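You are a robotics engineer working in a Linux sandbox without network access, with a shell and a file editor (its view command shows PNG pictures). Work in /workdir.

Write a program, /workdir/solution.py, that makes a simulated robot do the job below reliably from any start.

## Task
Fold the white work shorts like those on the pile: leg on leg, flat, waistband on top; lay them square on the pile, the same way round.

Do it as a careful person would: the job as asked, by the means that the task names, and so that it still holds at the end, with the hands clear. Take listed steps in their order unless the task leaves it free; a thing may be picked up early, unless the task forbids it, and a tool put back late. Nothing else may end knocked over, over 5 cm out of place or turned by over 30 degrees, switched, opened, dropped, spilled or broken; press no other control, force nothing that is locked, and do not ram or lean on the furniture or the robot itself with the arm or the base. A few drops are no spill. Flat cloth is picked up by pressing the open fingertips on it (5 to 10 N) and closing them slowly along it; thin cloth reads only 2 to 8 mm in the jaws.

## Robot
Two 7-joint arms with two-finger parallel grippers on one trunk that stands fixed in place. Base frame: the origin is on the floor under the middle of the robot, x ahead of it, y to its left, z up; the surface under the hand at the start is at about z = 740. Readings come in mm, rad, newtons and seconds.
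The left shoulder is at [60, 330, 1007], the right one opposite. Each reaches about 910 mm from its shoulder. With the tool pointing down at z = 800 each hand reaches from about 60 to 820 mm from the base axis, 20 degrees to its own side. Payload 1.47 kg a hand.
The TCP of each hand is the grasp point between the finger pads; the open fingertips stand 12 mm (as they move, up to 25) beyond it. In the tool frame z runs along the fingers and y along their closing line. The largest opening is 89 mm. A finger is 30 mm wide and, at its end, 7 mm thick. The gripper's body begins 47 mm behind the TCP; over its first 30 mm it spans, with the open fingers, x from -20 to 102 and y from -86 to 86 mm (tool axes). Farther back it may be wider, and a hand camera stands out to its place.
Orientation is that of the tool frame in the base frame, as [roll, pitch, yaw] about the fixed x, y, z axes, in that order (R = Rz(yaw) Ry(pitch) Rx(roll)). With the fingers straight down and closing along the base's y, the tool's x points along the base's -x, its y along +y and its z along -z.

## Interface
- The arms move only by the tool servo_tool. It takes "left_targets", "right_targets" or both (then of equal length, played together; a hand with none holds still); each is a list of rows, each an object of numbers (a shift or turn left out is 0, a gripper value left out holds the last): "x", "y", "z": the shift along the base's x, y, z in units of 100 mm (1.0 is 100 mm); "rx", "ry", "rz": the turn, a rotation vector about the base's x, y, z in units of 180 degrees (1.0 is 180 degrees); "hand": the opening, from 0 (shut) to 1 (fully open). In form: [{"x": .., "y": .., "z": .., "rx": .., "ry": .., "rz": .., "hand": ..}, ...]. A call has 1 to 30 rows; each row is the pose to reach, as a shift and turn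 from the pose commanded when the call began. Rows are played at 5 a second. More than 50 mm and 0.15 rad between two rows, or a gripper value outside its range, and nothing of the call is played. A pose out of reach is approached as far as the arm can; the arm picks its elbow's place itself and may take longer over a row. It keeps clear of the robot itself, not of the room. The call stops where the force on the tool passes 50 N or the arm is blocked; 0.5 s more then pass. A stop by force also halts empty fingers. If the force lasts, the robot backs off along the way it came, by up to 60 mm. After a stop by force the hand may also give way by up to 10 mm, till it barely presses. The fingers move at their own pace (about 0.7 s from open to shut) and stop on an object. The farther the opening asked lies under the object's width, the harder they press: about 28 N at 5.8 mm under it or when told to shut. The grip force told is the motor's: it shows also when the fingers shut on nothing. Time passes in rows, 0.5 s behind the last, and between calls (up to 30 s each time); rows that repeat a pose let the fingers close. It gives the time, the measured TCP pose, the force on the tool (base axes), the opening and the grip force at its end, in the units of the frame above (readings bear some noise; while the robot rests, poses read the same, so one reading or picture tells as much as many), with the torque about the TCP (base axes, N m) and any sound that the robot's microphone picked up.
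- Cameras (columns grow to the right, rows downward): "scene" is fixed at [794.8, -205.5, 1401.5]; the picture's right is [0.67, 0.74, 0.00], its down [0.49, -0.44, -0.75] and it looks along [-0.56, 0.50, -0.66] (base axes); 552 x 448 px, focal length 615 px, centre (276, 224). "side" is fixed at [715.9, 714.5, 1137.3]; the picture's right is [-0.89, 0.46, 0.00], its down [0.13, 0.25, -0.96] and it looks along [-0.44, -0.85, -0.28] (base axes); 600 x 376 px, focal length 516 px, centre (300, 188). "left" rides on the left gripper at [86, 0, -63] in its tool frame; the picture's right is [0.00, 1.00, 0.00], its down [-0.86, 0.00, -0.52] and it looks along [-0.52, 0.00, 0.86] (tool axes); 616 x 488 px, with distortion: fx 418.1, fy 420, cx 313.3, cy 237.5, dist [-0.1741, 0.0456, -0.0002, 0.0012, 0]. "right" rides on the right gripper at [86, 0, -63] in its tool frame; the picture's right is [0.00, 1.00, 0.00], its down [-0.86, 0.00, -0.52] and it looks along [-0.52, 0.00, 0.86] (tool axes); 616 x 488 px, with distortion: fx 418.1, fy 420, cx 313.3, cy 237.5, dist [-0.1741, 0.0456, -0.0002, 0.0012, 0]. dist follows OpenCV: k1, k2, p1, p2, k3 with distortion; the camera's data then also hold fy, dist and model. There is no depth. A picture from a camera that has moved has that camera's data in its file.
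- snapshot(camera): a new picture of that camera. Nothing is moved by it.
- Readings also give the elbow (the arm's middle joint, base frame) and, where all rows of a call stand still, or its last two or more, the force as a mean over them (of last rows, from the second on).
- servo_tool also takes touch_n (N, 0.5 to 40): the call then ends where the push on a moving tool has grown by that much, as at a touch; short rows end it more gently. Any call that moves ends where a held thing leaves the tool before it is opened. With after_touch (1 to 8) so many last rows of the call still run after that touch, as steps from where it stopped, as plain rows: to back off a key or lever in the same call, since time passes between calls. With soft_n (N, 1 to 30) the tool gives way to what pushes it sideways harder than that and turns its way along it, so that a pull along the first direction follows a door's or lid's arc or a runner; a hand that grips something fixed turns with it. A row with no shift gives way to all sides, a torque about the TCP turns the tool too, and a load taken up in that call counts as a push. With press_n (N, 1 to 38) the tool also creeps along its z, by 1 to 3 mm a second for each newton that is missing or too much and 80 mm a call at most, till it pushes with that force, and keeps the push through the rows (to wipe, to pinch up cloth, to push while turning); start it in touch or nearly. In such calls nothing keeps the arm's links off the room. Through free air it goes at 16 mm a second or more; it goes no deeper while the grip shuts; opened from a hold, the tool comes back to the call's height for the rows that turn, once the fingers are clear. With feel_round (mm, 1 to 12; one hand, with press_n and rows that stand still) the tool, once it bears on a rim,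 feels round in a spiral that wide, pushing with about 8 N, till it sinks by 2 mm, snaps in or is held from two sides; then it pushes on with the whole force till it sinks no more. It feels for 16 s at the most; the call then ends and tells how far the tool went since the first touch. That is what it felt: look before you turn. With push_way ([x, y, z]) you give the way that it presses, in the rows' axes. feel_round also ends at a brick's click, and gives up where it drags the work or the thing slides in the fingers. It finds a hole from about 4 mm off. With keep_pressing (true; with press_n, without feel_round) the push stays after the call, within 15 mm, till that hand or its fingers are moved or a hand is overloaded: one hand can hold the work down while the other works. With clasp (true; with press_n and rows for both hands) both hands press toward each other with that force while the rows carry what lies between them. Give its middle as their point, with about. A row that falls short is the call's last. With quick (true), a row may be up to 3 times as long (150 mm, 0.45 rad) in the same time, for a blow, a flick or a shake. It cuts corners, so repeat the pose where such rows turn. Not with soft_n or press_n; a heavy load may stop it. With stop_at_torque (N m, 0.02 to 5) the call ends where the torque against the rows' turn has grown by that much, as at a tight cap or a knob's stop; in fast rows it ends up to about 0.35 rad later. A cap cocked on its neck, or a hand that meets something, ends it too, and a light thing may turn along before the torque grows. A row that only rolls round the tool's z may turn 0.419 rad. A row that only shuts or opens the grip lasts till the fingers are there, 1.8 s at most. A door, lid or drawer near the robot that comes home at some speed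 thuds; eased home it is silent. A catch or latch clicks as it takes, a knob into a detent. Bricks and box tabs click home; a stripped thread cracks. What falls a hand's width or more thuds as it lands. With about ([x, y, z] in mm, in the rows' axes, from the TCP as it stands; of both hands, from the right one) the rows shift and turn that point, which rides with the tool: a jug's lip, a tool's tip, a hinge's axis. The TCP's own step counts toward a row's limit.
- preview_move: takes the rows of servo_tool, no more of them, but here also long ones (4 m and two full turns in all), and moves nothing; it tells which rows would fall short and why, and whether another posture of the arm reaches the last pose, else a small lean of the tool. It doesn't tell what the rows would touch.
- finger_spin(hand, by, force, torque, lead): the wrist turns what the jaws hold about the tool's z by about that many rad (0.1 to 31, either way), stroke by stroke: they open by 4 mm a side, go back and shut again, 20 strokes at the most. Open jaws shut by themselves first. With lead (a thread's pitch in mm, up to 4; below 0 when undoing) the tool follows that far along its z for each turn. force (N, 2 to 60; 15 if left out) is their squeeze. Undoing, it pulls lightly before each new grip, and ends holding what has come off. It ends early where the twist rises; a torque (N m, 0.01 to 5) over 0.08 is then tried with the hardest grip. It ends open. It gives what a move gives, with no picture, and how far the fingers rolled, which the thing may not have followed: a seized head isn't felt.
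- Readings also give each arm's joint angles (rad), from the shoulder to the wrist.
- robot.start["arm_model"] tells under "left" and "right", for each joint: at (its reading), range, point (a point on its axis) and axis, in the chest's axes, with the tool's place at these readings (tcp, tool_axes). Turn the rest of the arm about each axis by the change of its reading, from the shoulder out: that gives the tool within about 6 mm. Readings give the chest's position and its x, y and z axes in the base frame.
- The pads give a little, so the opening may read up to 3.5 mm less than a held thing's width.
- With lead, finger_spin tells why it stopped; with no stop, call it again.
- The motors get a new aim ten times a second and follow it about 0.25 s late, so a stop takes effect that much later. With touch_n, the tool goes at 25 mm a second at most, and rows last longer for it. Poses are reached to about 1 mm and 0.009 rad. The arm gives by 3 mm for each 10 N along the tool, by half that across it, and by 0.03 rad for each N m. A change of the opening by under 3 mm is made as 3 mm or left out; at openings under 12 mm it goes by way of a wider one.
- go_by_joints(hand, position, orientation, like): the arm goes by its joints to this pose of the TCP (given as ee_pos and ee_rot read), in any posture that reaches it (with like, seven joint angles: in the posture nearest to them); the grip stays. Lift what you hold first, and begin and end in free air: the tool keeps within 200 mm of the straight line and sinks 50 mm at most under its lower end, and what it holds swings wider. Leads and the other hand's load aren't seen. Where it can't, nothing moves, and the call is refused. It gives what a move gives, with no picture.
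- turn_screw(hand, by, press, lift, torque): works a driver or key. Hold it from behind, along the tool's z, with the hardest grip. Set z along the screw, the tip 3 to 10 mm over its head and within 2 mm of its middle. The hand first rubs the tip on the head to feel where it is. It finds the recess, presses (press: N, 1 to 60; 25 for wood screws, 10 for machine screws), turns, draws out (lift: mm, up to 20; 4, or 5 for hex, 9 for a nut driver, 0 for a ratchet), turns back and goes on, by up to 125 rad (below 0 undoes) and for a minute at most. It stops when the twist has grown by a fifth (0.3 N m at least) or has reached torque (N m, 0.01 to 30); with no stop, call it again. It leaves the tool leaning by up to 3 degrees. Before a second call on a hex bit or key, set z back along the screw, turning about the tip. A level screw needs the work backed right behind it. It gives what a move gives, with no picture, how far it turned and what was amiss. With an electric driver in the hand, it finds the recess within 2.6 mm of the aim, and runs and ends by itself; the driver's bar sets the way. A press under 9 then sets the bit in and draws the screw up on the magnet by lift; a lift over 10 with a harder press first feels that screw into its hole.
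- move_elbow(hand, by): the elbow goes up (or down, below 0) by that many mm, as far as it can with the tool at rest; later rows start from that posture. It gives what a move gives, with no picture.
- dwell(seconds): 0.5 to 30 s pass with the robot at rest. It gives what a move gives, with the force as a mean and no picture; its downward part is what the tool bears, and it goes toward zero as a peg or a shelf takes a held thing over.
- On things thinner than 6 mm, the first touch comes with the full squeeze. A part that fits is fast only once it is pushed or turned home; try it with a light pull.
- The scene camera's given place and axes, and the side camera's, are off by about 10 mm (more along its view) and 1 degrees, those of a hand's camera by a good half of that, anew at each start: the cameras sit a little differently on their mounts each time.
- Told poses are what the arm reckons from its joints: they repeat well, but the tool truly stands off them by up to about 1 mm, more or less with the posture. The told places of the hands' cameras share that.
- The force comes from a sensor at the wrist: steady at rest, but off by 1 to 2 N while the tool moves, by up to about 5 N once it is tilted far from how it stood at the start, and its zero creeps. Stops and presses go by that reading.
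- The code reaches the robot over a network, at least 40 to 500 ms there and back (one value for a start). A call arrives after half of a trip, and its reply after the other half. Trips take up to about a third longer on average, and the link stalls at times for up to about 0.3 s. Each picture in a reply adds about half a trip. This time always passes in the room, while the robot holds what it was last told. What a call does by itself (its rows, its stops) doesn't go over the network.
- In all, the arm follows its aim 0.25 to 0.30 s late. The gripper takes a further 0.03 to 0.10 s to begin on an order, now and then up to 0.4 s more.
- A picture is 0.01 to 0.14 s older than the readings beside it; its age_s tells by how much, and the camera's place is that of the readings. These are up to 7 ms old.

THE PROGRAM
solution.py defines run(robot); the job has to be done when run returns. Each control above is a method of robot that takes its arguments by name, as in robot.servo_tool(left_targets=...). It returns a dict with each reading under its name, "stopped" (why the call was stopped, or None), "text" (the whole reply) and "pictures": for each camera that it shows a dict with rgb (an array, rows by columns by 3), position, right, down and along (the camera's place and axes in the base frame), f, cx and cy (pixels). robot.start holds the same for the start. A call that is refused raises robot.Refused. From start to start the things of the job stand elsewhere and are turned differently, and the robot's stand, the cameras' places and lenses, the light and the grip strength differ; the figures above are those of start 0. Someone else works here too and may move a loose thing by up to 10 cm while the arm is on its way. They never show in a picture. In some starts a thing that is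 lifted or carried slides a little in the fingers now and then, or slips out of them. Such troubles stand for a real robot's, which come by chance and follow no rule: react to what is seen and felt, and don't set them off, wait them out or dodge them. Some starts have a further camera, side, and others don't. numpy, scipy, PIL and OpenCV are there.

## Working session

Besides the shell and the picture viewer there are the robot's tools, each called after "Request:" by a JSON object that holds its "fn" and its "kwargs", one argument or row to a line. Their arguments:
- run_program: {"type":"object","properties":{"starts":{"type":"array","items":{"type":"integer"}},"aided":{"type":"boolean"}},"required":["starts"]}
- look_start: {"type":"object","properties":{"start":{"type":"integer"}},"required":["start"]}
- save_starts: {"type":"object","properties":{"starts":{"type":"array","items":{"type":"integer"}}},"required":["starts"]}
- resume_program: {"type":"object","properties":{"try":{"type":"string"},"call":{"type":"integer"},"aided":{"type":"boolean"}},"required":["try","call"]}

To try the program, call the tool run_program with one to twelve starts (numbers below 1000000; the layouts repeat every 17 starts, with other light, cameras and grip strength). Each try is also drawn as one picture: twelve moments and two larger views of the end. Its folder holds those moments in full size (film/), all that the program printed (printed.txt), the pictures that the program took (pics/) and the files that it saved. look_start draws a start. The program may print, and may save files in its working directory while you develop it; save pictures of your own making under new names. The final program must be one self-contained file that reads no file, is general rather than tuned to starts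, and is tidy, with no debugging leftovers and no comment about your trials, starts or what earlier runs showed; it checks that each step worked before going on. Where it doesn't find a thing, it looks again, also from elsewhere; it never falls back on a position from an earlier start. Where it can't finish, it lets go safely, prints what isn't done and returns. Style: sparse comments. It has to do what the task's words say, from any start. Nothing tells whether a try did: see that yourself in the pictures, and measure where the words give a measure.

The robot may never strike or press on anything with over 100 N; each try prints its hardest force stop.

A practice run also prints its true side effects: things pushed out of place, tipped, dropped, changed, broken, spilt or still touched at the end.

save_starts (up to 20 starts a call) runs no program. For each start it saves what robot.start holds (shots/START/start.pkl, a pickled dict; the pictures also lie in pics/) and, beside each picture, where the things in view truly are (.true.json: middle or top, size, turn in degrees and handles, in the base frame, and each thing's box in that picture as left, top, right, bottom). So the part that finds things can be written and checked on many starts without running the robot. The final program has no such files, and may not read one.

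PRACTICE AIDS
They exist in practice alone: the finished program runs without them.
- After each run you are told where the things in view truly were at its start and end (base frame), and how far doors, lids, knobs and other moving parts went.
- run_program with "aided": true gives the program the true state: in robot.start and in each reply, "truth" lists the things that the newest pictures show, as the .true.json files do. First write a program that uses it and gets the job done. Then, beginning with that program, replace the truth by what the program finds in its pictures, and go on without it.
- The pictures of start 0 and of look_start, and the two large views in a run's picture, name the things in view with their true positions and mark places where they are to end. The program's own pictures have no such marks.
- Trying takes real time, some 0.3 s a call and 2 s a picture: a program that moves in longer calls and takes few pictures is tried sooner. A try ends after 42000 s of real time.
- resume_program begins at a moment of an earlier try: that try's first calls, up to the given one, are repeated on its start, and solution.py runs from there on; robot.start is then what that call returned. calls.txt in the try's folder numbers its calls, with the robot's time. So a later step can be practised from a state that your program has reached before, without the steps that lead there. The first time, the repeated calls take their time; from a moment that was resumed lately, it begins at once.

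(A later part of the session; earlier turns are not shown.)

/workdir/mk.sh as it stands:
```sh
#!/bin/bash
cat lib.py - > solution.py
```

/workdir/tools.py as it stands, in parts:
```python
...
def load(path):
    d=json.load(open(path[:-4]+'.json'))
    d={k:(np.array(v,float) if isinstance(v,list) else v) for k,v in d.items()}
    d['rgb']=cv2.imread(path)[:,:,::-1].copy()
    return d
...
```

View /workdir/pics/v.png

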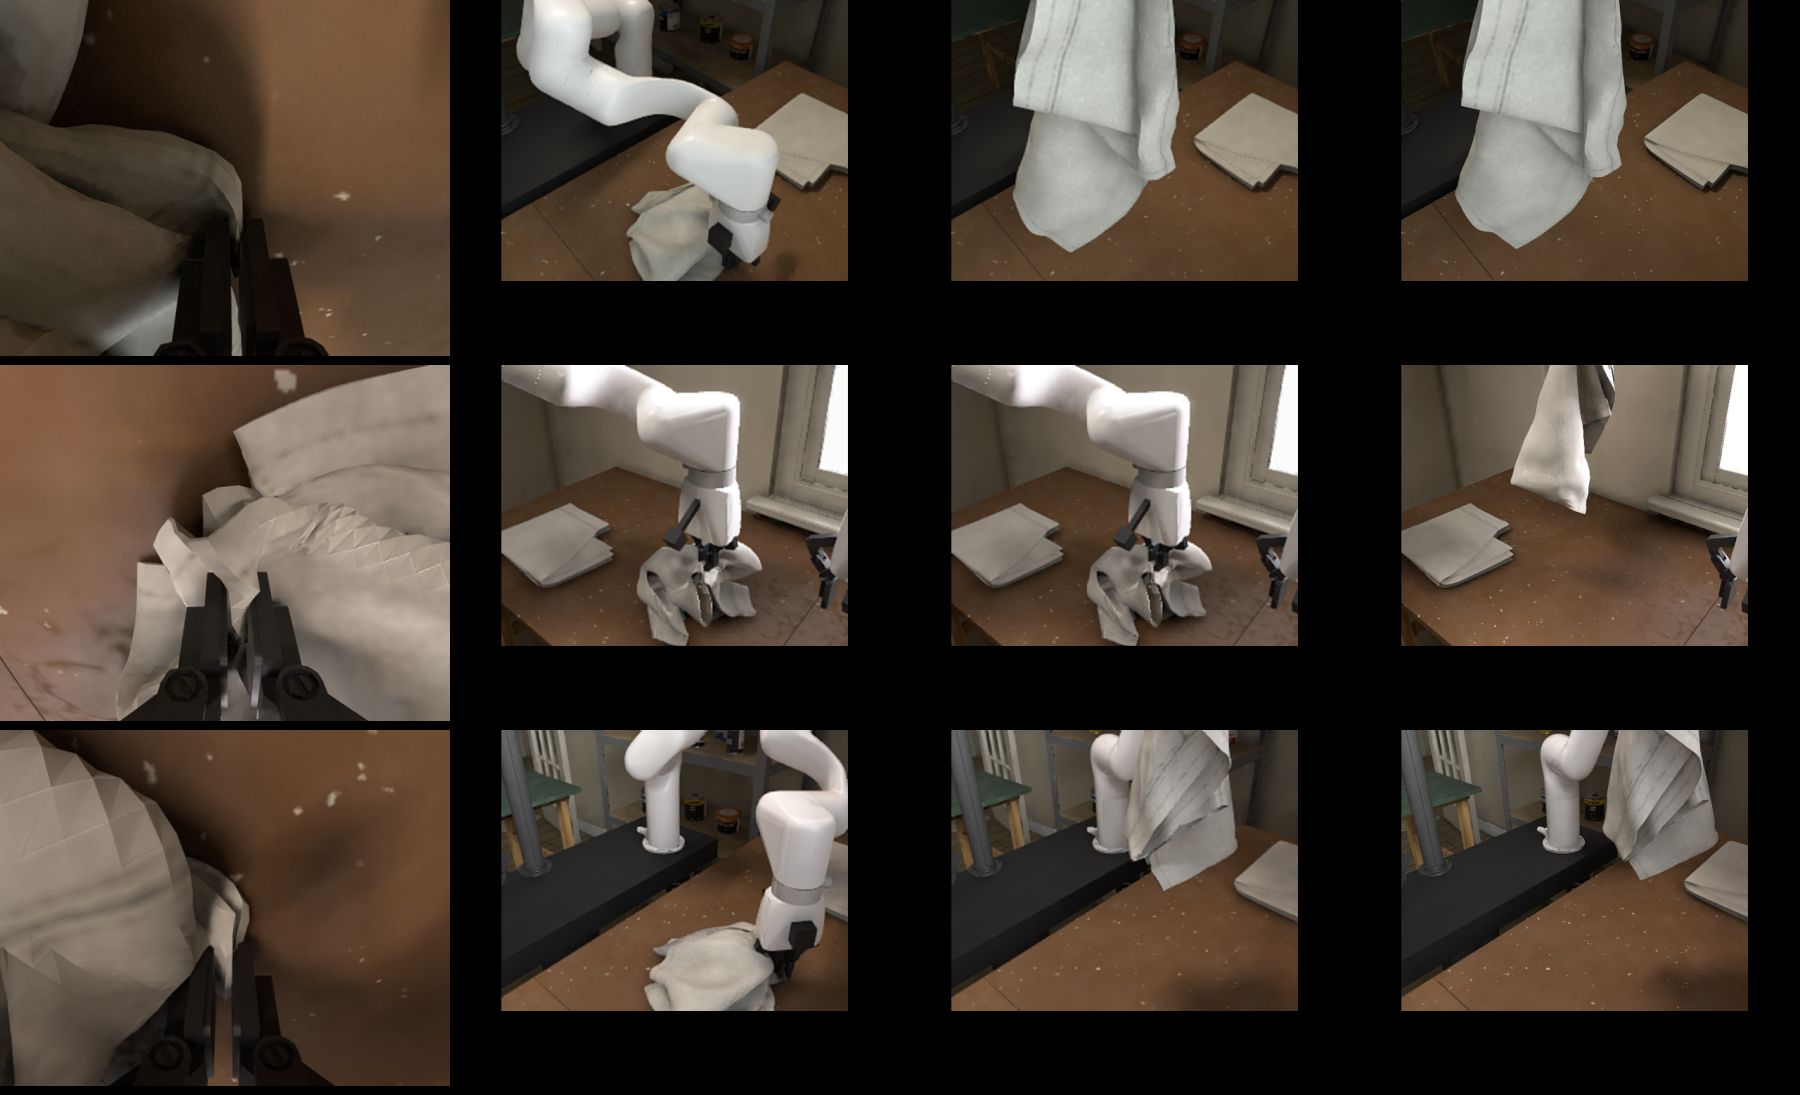

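```bash
cd /workdir; cat > lib.py <<'E'
import numpy as np, time, pickle, cv2, traceback
from scipy.spatial.transform import Rotation as Rot

HANDS = ('left', 'right')
SHOULDER = {'left': np.array([60., 330.]), 'right': np.array([60., -330.])}
FLIP = Rot.from_euler('x', np.pi)
TABLE = 740.
def unit(v): return np.array(v, float) / np.linalg.norm(v)
def vec(a): return np.array([np.cos(a), np.sin(a)])
def ang(v): return np.arctan2(v[1], v[0])
def wrap(a, per=2 * np.pi): return (a + per / 2) % per - per / 2
def azim(h, p): return ang(np.array(p[:2]) - SHOULDER[h])
def orient(s): return Rot.from_rotvec([s[5], -s[4], 0]) * Rot.from_euler('z', s[3]) * FLIP
def pose(xy, z, yaw, lean=(0, 0)): return np.array([xy[0], xy[1], z, yaw, lean[0], lean[1]], float)
def other(h): return 'left' if h == 'right' else 'right'
def shorts(r): return next((t for t in r.get('truth', []) if t['name'] == 'white work shorts'), None)

def wrist_gap(h, s):
    z = orient(s).apply([0, 0, 1]); d = s[:3] - 247 * z - np.r_[SHOULDER[h], 1007]
    a = d @ z
    return np.hypot(a, np.linalg.norm(d - a * z) - 76)
def reach(h, s, limit=615):
    s = s.copy(); u = vec(azim(h, s))
    for _ in range(40):
        if wrist_gap(h, s) < limit or np.hypot(*s[4:]) > 1.6: break
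        s[4:] += .04 * u
    return s

class Bot:
    def __init__(s, robot):
        s.r = robot; s.last = robot.start; s.t0 = time.time(); s.log = []
    def at(s, h):
        p = np.array(s.last[h + '_ee_pos'], float); R = Rot.from_euler('xyz', s.last[h + '_ee_rot'])
        z = R.apply([0, 0, 1]); a = np.arccos(np.clip(-z[2], -1, 1))
        lean = a * z[:2] / max(np.hypot(*z[:2]), 1e-9)
        x = (Rot.from_rotvec([lean[1], -lean[0], 0]).inv() * R).apply([1, 0, 0])
        az = azim(h, p)
        return np.r_[p, az + wrap(ang(x) - az), lean]
    def width(s, h): return s.last[h + '_width']
    def report(s, tag=''):
        r = s.last
        print(tag, 't', r['time'], 'real', round(time.time() - s.t0), *[f"\n   {h[0]} {np.round(s.at(h),2).tolist()} F{r[h+'_wrist_force']} w{r[h+'_width']} g{r[h+'_gripper_force']} q{np.round(r[h+'_joint angles'],1).tolist()}" for h in HANDS], flush=True)
        for l in r['text'].split('\n'):
            if not l.startswith(('left_', 'right_', 'time', 'chest', 'left joints', 'right joints')): print('   !', l)
    def play(s, rows, grip={}, tag='', **kw):
        n = max(len(v) for v in rows.values())
        for i0 in range(0, n, 30):
            args = {}
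            for h, rr in rows.items():
                s0 = s.at(h); inv = orient(s0).inv(); out = []
                for i in range(i0, min(n, i0 + 30)):
                    q = rr[min(i, len(rr) - 1)]
                    d = dict(zip(('x', 'y', 'z', 'rx', 'ry', 'rz'), map(float, np.r_[(q[:3] - s0[:3]) / 100, (orient(q) * inv).as_rotvec() / np.pi])))
                    if h in grip: d['hand'] = float(grip[h])
                    out.append(d)
                args[h + '_targets'] = out
            s.last = s.r.servo_tool(**args, **kw); s.report(tag)
            if s.last['stopped']: return False
        return True
    def move(s, *ways, step=46, grip={}, tag='', **kw):
        cur = {h: s.at(h) for w in ways for h in w}; rows = {h: [] for h in cur}
        turn = .42 if kw.get('quick') else .135
        for w in ways:
            n = 1
            for h, g in w.items():
                d = g - cur[h]
                n = max(n, int(np.ceil(np.linalg.norm(d[:3]) / step)), int(np.ceil(np.linalg.norm(d[3:]) * 1.15 / turn)))
            for h in cur:
                g = w.get(h, cur[h])
                rows[h] += [cur[h] + (g - cur[h]) * (i + 1) / n for i in range(n)]; cur[h] = g
        return s.play(rows, grip, tag, **kw)
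    def fast(s, *ways, step=120, **kw): return s.move(*ways, step=step, quick=True, **kw)
    def grip(s, **g):
        s.last = s.r.servo_tool(**{h + '_targets': [{'hand': v}] for h, v in g.items()}); s.report('grip')
    def home(s):
        for h in HANDS:
            g = s.park(h)
            try:
                s.last = s.r.go_by_joints(hand=h, position=g[:3].tolist(), orientation=orient(g).as_euler('xyz').tolist(), like=[0, -.3, 0, 1.9, 0, 1.3, 0]); s.report('home')
            except s.r.Refused as e: print('refused', e)
    def park(s, h): return pose([400, SHOULDER[h][1] * 1.1], 1150, 0, (.54, 0))
    def eye(s, h, xy, height, yaw=None):
        a = azim(h, xy) if yaw is None else yaw
        return pose(np.array(xy) - 41 * vec(a), TABLE + height - 98, a, .542 * vec(a))
    def snap(s, *cams, tag=''):
        for c in cams:
            r = s.r.snapshot(camera=c)
            if shorts(r): s.truth = shorts(r)
        print('snap', tag, cams, {k: s.truth[k] for k in ('own_corners', 'neck', 'lies_open', 'top_z')} if hasattr(s, 'truth') else '')
        return r['pictures'][c]
    def C(s): return np.array(s.truth['own_corners'] + [s.truth['neck']])
    def pinch(s, spots, w0=.55, zhi=850, zgo=778, force=7, closing=(0,)):
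        # spots: hand -> (xy, closing direction)
        P = {h: pose(xy, zhi, azim(h, xy) + wrap(ang(d) + np.pi / 2 - azim(h, xy), np.pi)) for h, (xy, d) in spots.items()}
        P = {h: reach(h, p, 640) for h, p in P.items()}
        def at(z): return {h: np.r_[p[:2], z, p[3:]] for h, p in P.items()}
        s.fast({h: np.r_[p[:2], max(zhi, min(s.at(h)[2], zhi + 80)), p[3:]] for h, p in P.items()}, grip={h: w0 for h in P}, tag='over')
        s.move(at(zgo), tag='down')
        for h in P: s.move({h: at(752)[h]}, step=5, touch_n=4, tag='touch')
        for h in P:
            s.last = s.r.servo_tool(**{h + '_targets': [{'hand': float(w)} for w in closing]}, press_n=force); s.report('pinch')
E
./mk.sh <<'E'
START = {0: 493.8, 1: 400.4, 2: 434.3, 3: 385.5, 4: 459.7, 5: 423.3, 6: 415.6, 7: 431.2, 8: 386.4, 9: 418.8, 10: 428.4, 11: 384.7, 12: 395.2, 13: 419.0, 14: 434.0, 15: 399.7, 16: 423.8}
ROLL = {0: (215, -420), 1: (215, -470), 2: (265, -420), 4: (215, -520), 5: (265, -570), 6: (215, -520), 7: (265, -520), 9: (215, -520), 10: (265, -420), 12: (215, -420), 13: (315, -570), 14: (265, -570)}
def run(robot):
    b = Bot(robot)
    k = min(START, key=lambda k: abs(START[k] - robot.start['left_ee_pos'][0]))
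    i = list(ROLL).index(k); x0, yr = ROLL[k]; yc = yr + 101 + 350
    b.truth = shorts(robot.start); C = b.C(); c = np.array(b.truth['centre'])
    b.home()
    b.fast({'left': b.eye('left', c[:2], 600), 'right': b.eye('right', [450, -400], 500)}); b.snap('left', 'right')
    b.fast({'left': b.eye('left', c[:2] + [40, 0], 380)}); b.snap('left')
    d = unit((C[3] - c)[:2])
    closing = [(0,), (.25, 0), (.35, .2, 0)][i % 3]
    b.pinch({'left': (C[3][:2] + d * 3, d)}, zhi=900, zgo=790, closing=closing)
    s = b.at('left'); s[2] += 120
    spin = (i // 3 - 1.5) * np.pi / 2 * .8
    yaw = np.clip(-.6 + spin, -2.9, 1.9)
    b.move({'left': s}, {'left': reach('left', pose([470, yc - 100], 1440, s[3]))}, tag='lift')
    b.move({'left': reach('left', pose([470, yc - 220], 1420, yaw))}, tag='spin')
    b.snap('scene')
    b.move({'left': reach('left', pose([470, yc + 50], 1100, yaw))}, {'left': pose([470, yc + 330], 860, yaw, (0, -.5))}, tag='lay')
    b.fast({'right': b.eye('right', [490, yc - 60], 520)}); b.snap('right')
    C = b.C()
    b.fast({'right': b.eye('right', C[2][:2] + [0, -20], 330)}); b.snap('right')
    C = b.C(); d = unit((C[4] - C[2])[:2]); e = unit((C[1] - C[2])[:2]); e = unit(e - d * (e @ d))
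    if i % 2: b.pinch({'right': (C[2][:2] + d * 12 + e * 18, d)}, closing=closing)
    else: b.pinch({'right': (C[2][:2] + d * 18 + e * 12, e)}, closing=closing)
    L, R = b.at('left'), b.at('right')
    # the waistband turns to run along y
    R2 = R.copy(); R2[2] = 900; L2 = L.copy(); L2[2] = 900
    yr_ = R[3] + wrap(np.pi / 2 - ang(d))
    def both(x, z, half, lean): return {'left': reach('left', pose([x, yc + half], z, L[3], (lean, 0))), 'right': reach('right', pose([x, yc - half], z, yr_, (lean, 0)))}
    b.move({'left': L2, 'right': R2}, both(430, 1300, 150, .5), tag='up')
    b.move(both(400, 1300, 175, .5), step=10, tag='stretch'); b.snap('scene')
    b.move(both(x0 + 20, 1270, 175, .3), both(x0 + 250, 980, 175, 0), both(x0 + 490, 790, 175, 0), tag='layflat')
    b.snap('scene')
    b.grip(left=.4, right=.4)
    b.fast({h: b.at(h) + [0, 0, 80, 0, 0, 0] for h in HANDS}, {'left': b.eye('left', [x0 + 290, yc], 620, -.3), 'right': b.park('right') + [-50, -100, 0, 0, 0, 0]}, grip=dict(left=1, right=1))
    b.snap('left')
    b.fast({'left': b.eye('left', [x0 + 330, yc + 200], 420, 0), 'right': b.eye('right', [x0 + 330, yc - 200], 420, 0)}); b.snap('left', 'right')
E
python3 - <<'E'
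import json,glob
for s in range(17):
    print(s,[ (t['name'],t['centre']) for f in glob.glob(f'/workdir/shots/{s}/pics/*.true.json') for t in json.load(open(f))['things'] if 'ribbed' in t['name']][:1])
E
```

```text
0 [('ribbed paste roller', [300.0, -420.0, 772.0])]
1 [('ribbed paste roller', [300.0, -470.0, 772.0])]
2 [('ribbed paste roller', [350.0, -420.0, 772.0])]
3 [('ribbed paste roller', [350.0, -670.0, 772.0])]
4 []
5 []
6 []
7 []
8 []
9 []
10 [('ribbed paste roller', [350.0, -420.0, 772.0])]
11 [('ribbed paste roller', [400.0, -720.0, 772.0])]
12 []
13 []
14 []
15 []
16 [('ribbed paste roller', [400.0, -320.0, 772.0])]
```

```bash
cd /workdir; sed -i 's/^ROLL = .*/ROLL = {0: (215, -420), 1: (215, -470), 2: (265, -420), 4: (215, -500), 5: (265, -570), 6: (165, -490), 7: (240, -460), 9: (165, -500), 10: (265, -420), 12: (215, -420), 13: (315, -570), 14: (265, -570)}/' solution.py
cat > dry.py <<'E'
"""kinematics-only stand-in for the robot: catches coding errors and bad rows"""
import pickle, json, glob, sys, runpy, copy, numpy as np
from scipy.spatial.transform import Rotation as Rot
class Refused(Exception): pass
class Dry:
    Refused=Refused
    def __init__(s,k):
        s.start=pickle.load(open(f'/workdir/shots/{k}/start.pkl','rb'))
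        s.truth=[t for f in glob.glob(f'/workdir/shots/{k}/pics/*.true.json') for t in json.load(open(f))['things']]
        s.start['truth']=s.truth; s.cur={a:b for a,b in s.start.items() if a not in('pictures',)}; s.cur['text']=''
    def out(s): return copy.deepcopy(s.cur)
    def servo_tool(s,**kw):
        n=0
        for h in ('left','right'):
            rows=kw.get(h+'_targets')
            if not rows: continue
            assert len(rows)<=30; assert n in(0,len(rows)); n=len(rows)
            m=3 if kw.get('quick') else 1
            p0=np.array(s.cur[h+'_ee_pos']); R0=Rot.from_euler('xyz',s.cur[h+'_ee_rot']); p,R=p0,R0
            for r in rows:
                q=p0+100*np.array([r.get(a,0) for a in 'xyz']); Q=Rot.from_rotvec(np.pi*np.array([r.get('r'+a,0) for a in 'xyz']))*R0
                assert np.linalg.norm(q-p)<=50*m and (Q*R.inv()).magnitude()<=.15*m,(np.linalg.norm(q-p),(Q*R.inv()).magnitude())
                p,R=q,Q
                if 'hand' in r: assert 0<=r['hand']<=1; s.cur[h+'_width']=max(3,89*r['hand'])
            s.cur[h+'_ee_pos']=p.tolist(); s.cur[h+'_ee_rot']=R.as_euler('xyz').tolist()
        s.cur['time']=round(s.cur['time']+n*.2+.8,1); return s.out()
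    def go_by_joints(s,hand,position,orientation,like=None):
        s.cur[hand+'_ee_pos']=position; s.cur[hand+'_ee_rot']=orientation; return s.out()
    def dwell(s,seconds): return s.out()
    def snapshot(s,camera): return {'truth':s.truth,'pictures':{camera:s.start['pictures'][camera]},'text':'','stopped':None}
if __name__=='__main__':
    for k in sys.argv[1:]: runpy.run_path('/workdir/solution.py')['run'](Dry(int(k)))
E
python3 dry.py 0 | cut -c1-70 | tail -50; for k in 1 2 4 5 6 7 9 10 12 13 14; do python3 dry.py $k >/dev/null; done
```

```text
snap  ('right',) {'own_corners': [[438.0, 168.0, 741.0], [410.0, 54.0,
 t 23.0 real 0 
   l [470.0, 361.0, 860.0, -2.48, -0.0, -0.5] F[0.0, 0.0, 0.0] w3 g0.1
   r [477.53, -34.68, 972.0, 0.62, 0.44, 0.31] F[0.0, 0.0, 0.0] w88.9 
   ! 
snap  ('right',) {'own_corners': [[438.0, 168.0, 741.0], [410.0, 54.0,
over t 24.8 real 0 
   l [470.0, 361.0, 860.0, -2.48, -0.0, -0.5] F[0.0, 0.0, 0.0] w3 g0.1
   r [491.78, 18.94, 930.0, 2.08, -0.0, -0.0] F[0.0, 0.0, 0.0] w48.95 
   ! 
down t 26.4 real 0 
   l [470.0, 361.0, 860.0, -2.48, -0.0, -0.5] F[0.0, 0.0, 0.0] w3 g0.1
   r [491.78, 18.94, 778.0, 2.08, -0.0, -0.0] F[0.0, 0.0, 0.0] w48.95 
   ! 
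touch t 28.4 real 0 
   l [470.0, 361.0, 860.0, -2.48, -0.0, -0.5] F[0.0, 0.0, 0.0] w3 g0.1
   r [491.78, 18.94, 752.0, 2.08, -0.0, -0.0] F[0.0, 0.0, 0.0] w48.95 
   ! 
pinch t 29.4 real 0 
   l [470.0, 361.0, 860.0, -2.48, -0.0, -0.5] F[0.0, 0.0, 0.0] w3 g0.1
   r [491.78, 18.94, 752.0, 2.08, -0.0, -0.0] F[0.0, 0.0, 0.0] w3 g0.0
   ! 
up t 33.0 real 0 
   l [430.0, 181.0, 1300.0, -2.48, 0.5, 0.0] F[0.0, 0.0, 0.0] w3 g0.1 
   r [430.0, -119.0, 1300.0, 1.57, 0.5, 0.0] F[0.0, 0.0, 0.0] w3 g0.0 
   ! 
stretch t 34.6 real 0 
   l [400.0, 206.0, 1300.0, -2.48, 0.5, 0.0] F[0.0, 0.0, 0.0] w3 g0.1 
   r [400.0, -144.0, 1300.0, 1.57, 0.5, -0.0] F[0.0, 0.0, 0.0] w3 g0.0
   ! 
snap  ('scene',) {'own_corners': [[438.0, 168.0, 741.0], [410.0, 54.0,
layflat t 39.4 real 0 
   l [705.0, 206.0, 790.0, -2.48, -0.0, 0.0] F[0.0, 0.0, 0.0] w3 g0.1 
   r [705.0, -144.0, 790.0, 1.57, 0.0, -0.0] F[0.0, 0.0, 0.0] w3 g0.0 
   ! 
snap  ('scene',) {'own_corners': [[438.0, 168.0, 741.0], [410.0, 54.0,
grip t 40.4 real 0 
   l [705.0, 206.0, 790.0, -2.48, -0.0, 0.0] F[0.0, 0.0, 0.0] w35.6 g0
   r [705.0, -144.0, 790.0, 1.57, 0.0, -0.0] F[0.0, 0.0, 0.0] w35.6 g0
   ! 
 t 42.8 real 0 
   l [465.83, 43.12, 1262.0, -0.3, 0.52, -0.16] F[0.0, 0.0, 0.0] w89.0
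   r [350.0, -463.0, 1150.0, 0.0, 0.54, -0.0] F[0.0, 0.0, 0.0] w89.0 g
   ! 
snap  ('left',) {'own_corners': [[438.0, 168.0, 741.0], [410.0, 54.0, 
 t 44.2 real 0 
   l [504.0, 231.0, 1062.0, 0.0, 0.54, 0.0] F[0.0, 0.0, 0.0] w89.0 g0.
   r [504.0, -169.0, 1062.0, 0.0, 0.54, -0.0] F[0.0, 0.0, 0.0] w89.0 g
   ! 
snap  ('left', 'right') {'own_corners': [[438.0, 168.0, 741.0], [410.0
```

Request:
{"fn": "run_program", "kwargs": {
  "starts": [0,1,2,4,5,6,7,9,10,12,13,14],
  "aided": true
}}

```text
start 0: the program ran to its end; ended at 59 s after 34 calls; force stops 0; side effects: none; picture: runs/005_start0/film.png
truly, at the start (base frame, mm): white work shorts middle [481.0, 145.0, 773.0], its own corners (two of the hem, then the upper outer ends) [[438.0, 168.0, 741.0], [410.0, 54.0, 741.0], [511.0, 9.0, 745.0], [578.0, 145.0, 743.0]], the middle of its top edge [480.0, 65.0, 741.0], 19% lying open; folded white work shorts middle [506.0, 550.0, 764.0], turned -86.0 degrees; folded white work shorts middle [499.0, 550.0, 748.0], turned -88.0 degrees; guide rod middle [430.0, -420.0, 772.0], turned -90.0 degrees; press roller middle [370.0, -420.0, 772.0], turned -90.0 degrees; roller rest middle [395.0, -420.0, 758.0], turned -90.0 degrees; ribbed paste roller middle [300.0, -420.0, 772.0], turned -90.0 degrees; roll spindle middle [490.0, -427.0, 772.0], turned -90.0 degrees
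truly, at the end (base frame, mm): white work shorts middle [516.0, 23.0, 746.0], its own corners (two of the hem, then the upper outer ends) [[280.0, 236.0, 742.0], [306.0, -204.0, 741.0], [734.0, -160.0, 762.0], [742.0, 195.0, 756.0]], the middle of its top edge [744.0, 10.0, 742.0], 85% lying open; guide rod middle [430.0, -420.0, 772.0], turned -90.0 degrees; press roller middle [370.0, -420.0, 772.0], turned -90.0 degrees; roller rest middle [395.0, -420.0, 758.0], turned -90.0 degrees; roll spindle middle [490.0, -427.0, 772.0], turned -90.0 degrees; ribbed paste roller middle [300.0, -420.0, 772.0], turned -90.0 degrees; folded white work shorts middle [506.0, 550.0, 764.0], turned -86.0 degrees
[-1.1, 0.5, 0.9] w2.7 g27.2 q[1.4, -0.7, -1.6, 2.3, -0.2, 0.9, -2.5] 
   r [415.8, 47.9, 771.5, 1.19, 0.0, 0.0] F[-0.9, -0.5, 7.5] w4.2 g27.8 q[0.4, 0.5, 0.4, 2.0, -0.3, 0.7, -0.2]
up t 46.4 real 1268 
   l [430.5, 181.6, 1299.6, -2.49, 0.5, 0.0] F[-0.6, -0.2, -1.0] w2.7 g27.6 q[0.9, -0.4, -0.2, 1.6, -0.4, 1.5, -1.9] 
   r [429.3, -119.7, 1294.9, 1.57, 0.49, -0.0] F[-0.2, 0.4, -2.0] w4.2 g28.2 q[0.3, -0.3, 0.3, 1.6, -0.2, 1.5, -1.0]
stretch t 47.7 real 1312 
   l [398.0, 199.1, 1299.0, -2.51, 0.5, -0.02] F[-0.8, -11.1, -1.0] w3.0 g27.8 q[0.9, -0.6, -0.2, 1.7, -0.4, 1.6, -1.9] 
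   r [397.9, -138.2, 1300.1, 1.58, 0.51, 0.01] F[0.1, 10.8, -1.6] w4.2 g28.2 q[0.3, -0.5, 0.2, 1.7, -0.1, 1.5, -1.1]
snap  ('scene',) {'own_corners': [[441.0, 257.0, 829.0], [435.0, -190.0, 826.0], [402.0, -161.0, 1274.0], [415.0, 191.0, 1278.0]], 'neck': [414.0, 13.0, 1290.0], 'lies_open': 0.14, 'top_z': 1297.0}
layflat t 52.4 real 1476 
   l [705.7, 202.6, 793.3, -2.49, -0.0, -0.0] F[-0.5, -9.1, 0.8] w2.7 g28.0 q[0.5, 0.9, -0.5, 1.3, 0.5, 1.1, -2.5] 
   r [705.0, -140.0, 793.8, 1.57, 0.01, 0.0] F[-0.4, 9.6, 0.2] w4.2 g27.6 q[0.2, 0.9, 0.1, 1.2, -0.1, 1.0, -1.2]
snap  ('scene',) {'own_corners': [[280.0, 236.0, 742.0], [306.0, -204.0, 741.0], [696.0, -163.0, 769.0], [713.0, 195.0, 766.0]], 'neck': [731.0, 9.0, 769.0], 'lies_open': 0.83, 'top_z': 790.0}
grip t 54.7 real 1546 
   l [704.9, 199.7, 793.0, -2.49, -0.0, -0.01] F[-0.2, -0.3, 0.1] w35.7 g0.1 q[0.5, 0.9, -0.5, 1.3, 0.5, 1.1, -2.5] 
   r [704.3, -137.2, 794.4, 1.57, 0.01, 0.01] F[-0.1, 0.0, 0.0] w36.1 g0.0 q[0.2, 0.9, 0.1, 1.2, -0.1, 1.0, -1.2]
 t 57.1 real 1580 
   l [467.4, 56.3, 1260.8, -0.3, 0.5, -0.18] F[-0.7, 0.7, 0.7] w88.5 g0.0 q[1.3, -0.3, -0.5, 1.6, -0.4, 1.3, 0.5] 
   r [351.2, -476.1, 1146.6, -0.01, 0.53, 0.01] F[-0.7, -0.1, 0.3] w88.5 g0.1 q[-0.2, -0.9, -0.3, 2.4, 0.0, 1.2, -0.4]
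snap  ('left',) {'own_corners': [[280.0, 236.0, 742.0], [306.0, -204.0, 741.0], [734.0, -160.0, 762.0], [742.0, 195.0, 756.0]], 'neck': [744.0, 10.0, 742.0], 'lies_open': 0.85, 'top_z': 778.0}
 t 59.2 real 1586 
   l [503.7, 231.1, 1061.7, -0.0, 0.54, -0.01] F[-0.1, 0.1, 0.1] w88.5 g0.1 q[1.0, -0.6, -0.6, 2.4, -0.7, 0.8, 0.8] 
   r [504.6, -170.2, 1062.9, -0.0, 0.53, -0.0] F[-0.7, -0.2, 0.1] w88.5 g0.1 q[-0.2, -0.4, 0.5, 2.3, 0.1, 0.7, 0.3]
snap  ('left', 'right') {'own_corners': [[280.0, 236.0, 742.0], [306.0, -204.0, 741.0], [734.0, -160.0, 762.0], [742.0, 195.0, 756.0]], 'neck': [744.0, 10.0, 742.0], 'lies_open': 0.85, 'top_z': 778.0}

start 1: the program ran to its end; ended at 70 s after 34 calls; force stops 0; side effects: none; picture: runs/005_start1/film.png
truly, at the start (base frame, mm): white work shorts middle [505.0, 107.0, 773.0], its own corners (two of the hem, then the upper outer ends) [[456.0, 110.0, 741.0], [478.0, -6.0, 741.0], [588.0, -5.0, 745.0], [593.0, 146.0, 743.0]], the middle of its top edge [537.0, 34.0, 741.0], 19% lying open; guide rod middle [430.0, -470.0, 772.0], turned -90.0 degrees; press roller middle [370.0, -470.0, 772.0], turned -90.0 degrees; roller rest middle [395.0, -470.0, 758.0], turned -90.0 degrees; folded white work shorts middle [517.0, 533.0, 764.0], turned -74.0 degrees; ribbed paste roller middle [300.0, -470.0, 772.0], turned -90.0 degrees
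truly, at the end (base frame, mm): white work shorts middle [553.0, -35.0, 749.0], its own corners (two of the hem, then the upper outer ends) [[333.0, 154.0, 742.0], [373.0, -237.0, 742.0], [783.0, -176.0, 762.0], [750.0, 142.0, 763.0]], the middle of its top edge [784.0, -46.0, 742.0], 77% lying open; guide rod middle [430.0, -470.0, 772.0], turned -90.0 degrees; press roller middle [370.0, -470.0, 772.0], turned -90.0 degrees; roller rest middle [395.0, -470.0, 758.0], turned -90.0 degrees; roll spindle middle [490.0, -477.0, 772.0], turned -90.0 degrees; ribbed paste roller middle [300.0, -470.0, 772.0], turned -90.0 degrees
 -0.01, -0.5] F[-0.5, -1.0, -0.5] w2.8 g28.2 q[-0.8, 0.1, 0.6, 2.4, 0.6, 0.9, -3.1] 
   r [430.7, -16.9, 771.9, -0.24, 0.0, 0.0] F[-0.7, 1.6, 7.1] w3.2 g28.1 q[0.2, 0.4, 0.5, 2.2, -0.4, 0.6, 1.2]
up t 53.8 real 1538 
   l [430.5, 130.9, 1300.1, -2.49, 0.5, -0.0] F[0.1, -1.0, -0.4] w2.8 g27.6 q[-0.8, -0.7, 0.8, 1.6, 0.5, 1.6, -2.4] 
   r [429.5, -172.0, 1296.0, 0.0, 0.5, -0.0] F[-0.2, 0.2, -1.7] w3.2 g27.4 q[0.0, -0.5, 0.3, 1.7, -0.0, 1.4, 0.4]
stretch t 55.5 real 1584 
   l [398.6, 152.4, 1299.5, -2.5, 0.5, -0.0] F[0.0, -6.3, -0.9] w2.8 g28.1 q[-0.7, -0.8, 0.6, 1.7, 0.5, 1.6, -2.5] 
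   r [400.0, -190.3, 1299.6, 0.02, 0.5, 0.0] F[0.4, 6.6, -1.6] w3.2 g27.8 q[0.1, -0.6, 0.3, 1.7, -0.0, 1.5, 0.3]
snap  ('scene',) {'own_corners': [[475.0, 171.0, 839.0], [474.0, -238.0, 867.0], [396.0, -191.0, 1271.0], [416.0, 146.0, 1280.0]], 'neck': [395.0, -50.0, 1274.0], 'lies_open': 0.13, 'top_z': 1309.0}
layflat t 60.8 real 1721 
   l [705.6, 154.1, 791.9, -2.49, 0.0, -0.0] F[-0.8, -6.2, 0.2] w2.8 g27.9 q[-2.4, -1.1, 2.3, 1.2, 0.8, 1.2, -2.6] 
   r [705.2, -191.2, 792.9, 0.01, 0.0, -0.0] F[-0.1, 6.6, 0.3] w3.2 g26.9 q[0.1, 0.9, 0.2, 1.3, -0.2, 1.0, 0.3]
snap  ('scene',) {'own_corners': [[333.0, 154.0, 742.0], [373.0, -237.0, 742.0], [688.0, -192.0, 769.0], [712.0, 147.0, 765.0]], 'neck': [690.0, -49.0, 770.0], 'lies_open': 0.7, 'top_z': 794.0}
grip t 63.4 real 1775 
   l [705.2, 152.5, 790.9, -2.49, 0.0, -0.01] F[-0.2, 0.1, 0.0] w35.6 g0.1 q[-2.4, -1.1, 2.3, 1.2, 0.8, 1.2, -2.6] 
   r [704.4, -189.4, 792.0, 0.01, 0.0, 0.0] F[0.1, 0.3, 0.1] w35.2 g0.1 q[0.1, 0.9, 0.2, 1.3, -0.2, 1.0, 0.3]
 t 66.0 real 1801 
   l [465.7, 0.7, 1262.5, -0.29, 0.51, -0.16] F[-0.5, -0.4, 0.9] w88.8 g0.2 q[-1.1, -0.8, 1.0, 1.5, 0.9, 1.5, -0.1] 
   r [350.0, -471.0, 1147.9, -0.0, 0.54, -0.0] F[-0.3, 0.4, 0.3] w88.8 g0.0 q[-0.2, -0.9, -0.2, 2.4, 0.0, 1.1, -0.4]
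snap  ('left',) {'own_corners': [[333.0, 154.0, 742.0], [373.0, -237.0, 742.0], [783.0, -176.0, 762.0], [750.0, 142.0, 763.0]], 'neck': [784.0, -46.0, 742.0], 'lies_open': 0.77, 'top_z': 774.0}
 t 68.8 real 1809 
   l [505.0, 178.8, 1060.6, -0.01, 0.54, -0.01] F[0.2, 0.0, 0.5] w88.8 g0.0 q[-1.0, -1.1, 1.0, 2.3, 1.0, 1.1, -0.4] 
   r [504.1, -218.4, 1062.0, -0.0, 0.54, -0.0] F[-0.1, 0.4, -0.3] w88.8 g0.0 q[-0.2, -0.5, 0.4, 2.4, 0.1, 0.7, 0.2]
snap  ('left', 'right') {'own_corners': [[333.0, 154.0, 742.0], [373.0, -237.0, 742.0], [783.0, -176.0, 762.0], [750.0, 142.0, 763.0]], 'neck': [784.0, -46.0, 742.0], 'lies_open': 0.77, 'top_z': 774.0}

start 2: the program ran to its end; ended at 63 s after 34 calls; force stops 0; side effects: none; picture: runs/005_start2/film.png
truly, at the start (base frame, mm): white work shorts middle [531.0, 196.0, 773.0], its own corners (two of the hem, then the upper outer ends) [[482.0, 198.0, 741.0], [507.0, 83.0, 741.0], [617.0, 87.0, 745.0], [618.0, 238.0, 743.0]], the middle of its top edge [564.0, 124.0, 741.0], 19% lying open; folded white work shorts middle [509.0, 604.0, 764.0], turned -110.0 degrees; guide rod middle [480.0, -420.0, 772.0], turned -90.0 degrees; press roller middle [420.0, -420.0, 772.0], turned -90.0 degrees; folded white work shorts middle [514.0, 618.0, 748.0], turned -113.0 degrees; roller rest middle [445.0, -420.0, 758.0], turned -90.0 degrees; ribbed paste roller middle [350.0, -420.0, 772.0], turned -90.0 degrees
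truly, at the end (base frame, mm): white work shorts middle [547.0, -5.0, 747.0], its own corners (two of the hem, then the upper outer ends) [[376.0, 273.0, 743.0], [317.0, -201.0, 742.0], [672.0, -251.0, 764.0], [795.0, 76.0, 755.0]], the middle of its top edge [734.0, -96.0, 741.0], 79% lying open; guide rod middle [480.0, -420.0, 772.0], turned -90.0 degrees; press roller middle [420.0, -420.0, 772.0], turned -90.0 degrees; roller rest middle [445.0, -420.0, 758.0], turned -90.0 degrees; roll spindle middle [540.0, -427.0, 772.0], turned -90.0 degrees; ribbed paste roller middle [350.0, -420.0, 772.0], turned -90.0 degrees
-0.5] F[-0.3, -0.3, -0.2] w2.9 g10.1 q[1.4, -0.7, -1.6, 2.3, -0.3, 0.9, -2.5] 
   r [426.2, 36.9, 772.1, 1.31, 0.01, -0.0] F[0.3, -2.0, 8.5] w9.2 g28.5 q[0.4, 0.5, 0.4, 2.0, -0.3, 0.7, -0.3]
up t 49.3 real 1496 
   l [430.0, 182.5, 1299.0, -2.49, 0.5, -0.01] F[-0.7, -1.1, -1.1] w3.1 g8.6 q[1.0, -0.4, -0.3, 1.6, -0.4, 1.5, -1.9] 
   r [427.7, -119.7, 1295.2, 1.57, 0.49, -0.0] F[0.4, -0.1, -1.3] w7.6 g25.3 q[0.3, -0.3, 0.3, 1.6, -0.2, 1.5, -1.0]
stretch t 50.8 real 1537 
   l [398.7, 204.0, 1299.8, -2.49, 0.5, 0.0] F[-0.9, -3.5, -0.9] w3.1 g9.2 q[1.0, -0.6, -0.2, 1.7, -0.5, 1.6, -1.8] 
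   r [399.8, -143.0, 1300.0, 1.57, 0.5, 0.01] F[0.6, 3.0, -1.3] w7.6 g24.9 q[0.3, -0.5, 0.2, 1.7, -0.1, 1.5, -1.1]
snap  ('scene',) {'own_corners': [[438.0, 245.0, 827.0], [446.0, -184.0, 814.0], [392.0, -155.0, 1276.0], [418.0, 198.0, 1282.0]], 'neck': [405.0, 10.0, 1282.0], 'lies_open': 0.13, 'top_z': 1296.0}
layflat t 55.5 real 1655 
   l [756.0, 204.7, 792.6, -2.49, 0.08, -0.01] F[-0.5, -2.5, 0.3] w3.1 g9.7 q[0.5, 1.1, -0.5, 1.1, 0.5, 1.1, -2.5] 
   r [755.2, -143.2, 793.4, 1.57, 0.12, 0.03] F[-0.3, 1.5, 0.2] w7.6 g23.5 q[0.2, 1.0, 0.1, 1.1, -0.1, 1.0, -1.3]
snap  ('scene',) {'own_corners': [[344.0, 248.0, 742.0], [317.0, -201.0, 742.0], [739.0, -155.0, 772.0], [769.0, 199.0, 767.0]], 'neck': [779.0, 9.0, 773.0], 'lies_open': 0.86, 'top_z': 786.0}
grip t 57.7 real 1701 
   l [755.8, 206.7, 790.4, -2.48, 0.08, -0.01] F[0.2, -0.1, 0.2] w35.2 g0.1 q[0.5, 1.1, -0.5, 1.1, 0.5, 1.1, -2.5] 
   r [754.6, -145.1, 790.5, 1.57, 0.12, 0.03] F[0.0, 0.2, 0.4] w35.2 g0.0 q[0.2, 1.0, 0.1, 1.1, -0.1, 0.9, -1.3]
 t 60.9 real 1733 
   l [517.0, 44.8, 1262.4, -0.3, 0.52, -0.17] F[-0.5, -0.5, 0.5] w88.8 g0.0 q[1.6, -0.2, -0.9, 1.5, -0.3, 1.3, 0.4] 
   r [351.8, -462.8, 1150.9, 0.0, 0.54, 0.0] F[0.3, -0.1, 0.7] w88.8 g0.0 q[-0.2, -0.9, -0.2, 2.4, 0.0, 1.1, -0.4]
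snap  ('left',) {'own_corners': [[376.0, 273.0, 743.0], [317.0, -201.0, 742.0], [672.0, -251.0, 764.0], [795.0, 76.0, 755.0]], 'neck': [734.0, -96.0, 741.0], 'lies_open': 0.79, 'top_z': 780.0}
 t 63.2 real 1740 
   l [552.8, 228.0, 1062.7, 0.0, 0.54, 0.0] F[-0.3, -0.8, 0.2] w88.8 g0.1 q[1.3, -0.5, -0.9, 2.2, -0.8, 0.9, 0.8] 
   r [554.2, -167.9, 1062.0, 0.0, 0.54, -0.0] F[0.1, -0.4, -0.1] w88.8 g0.0 q[-0.2, -0.3, 0.5, 2.2, -0.1, 0.7, 0.4]
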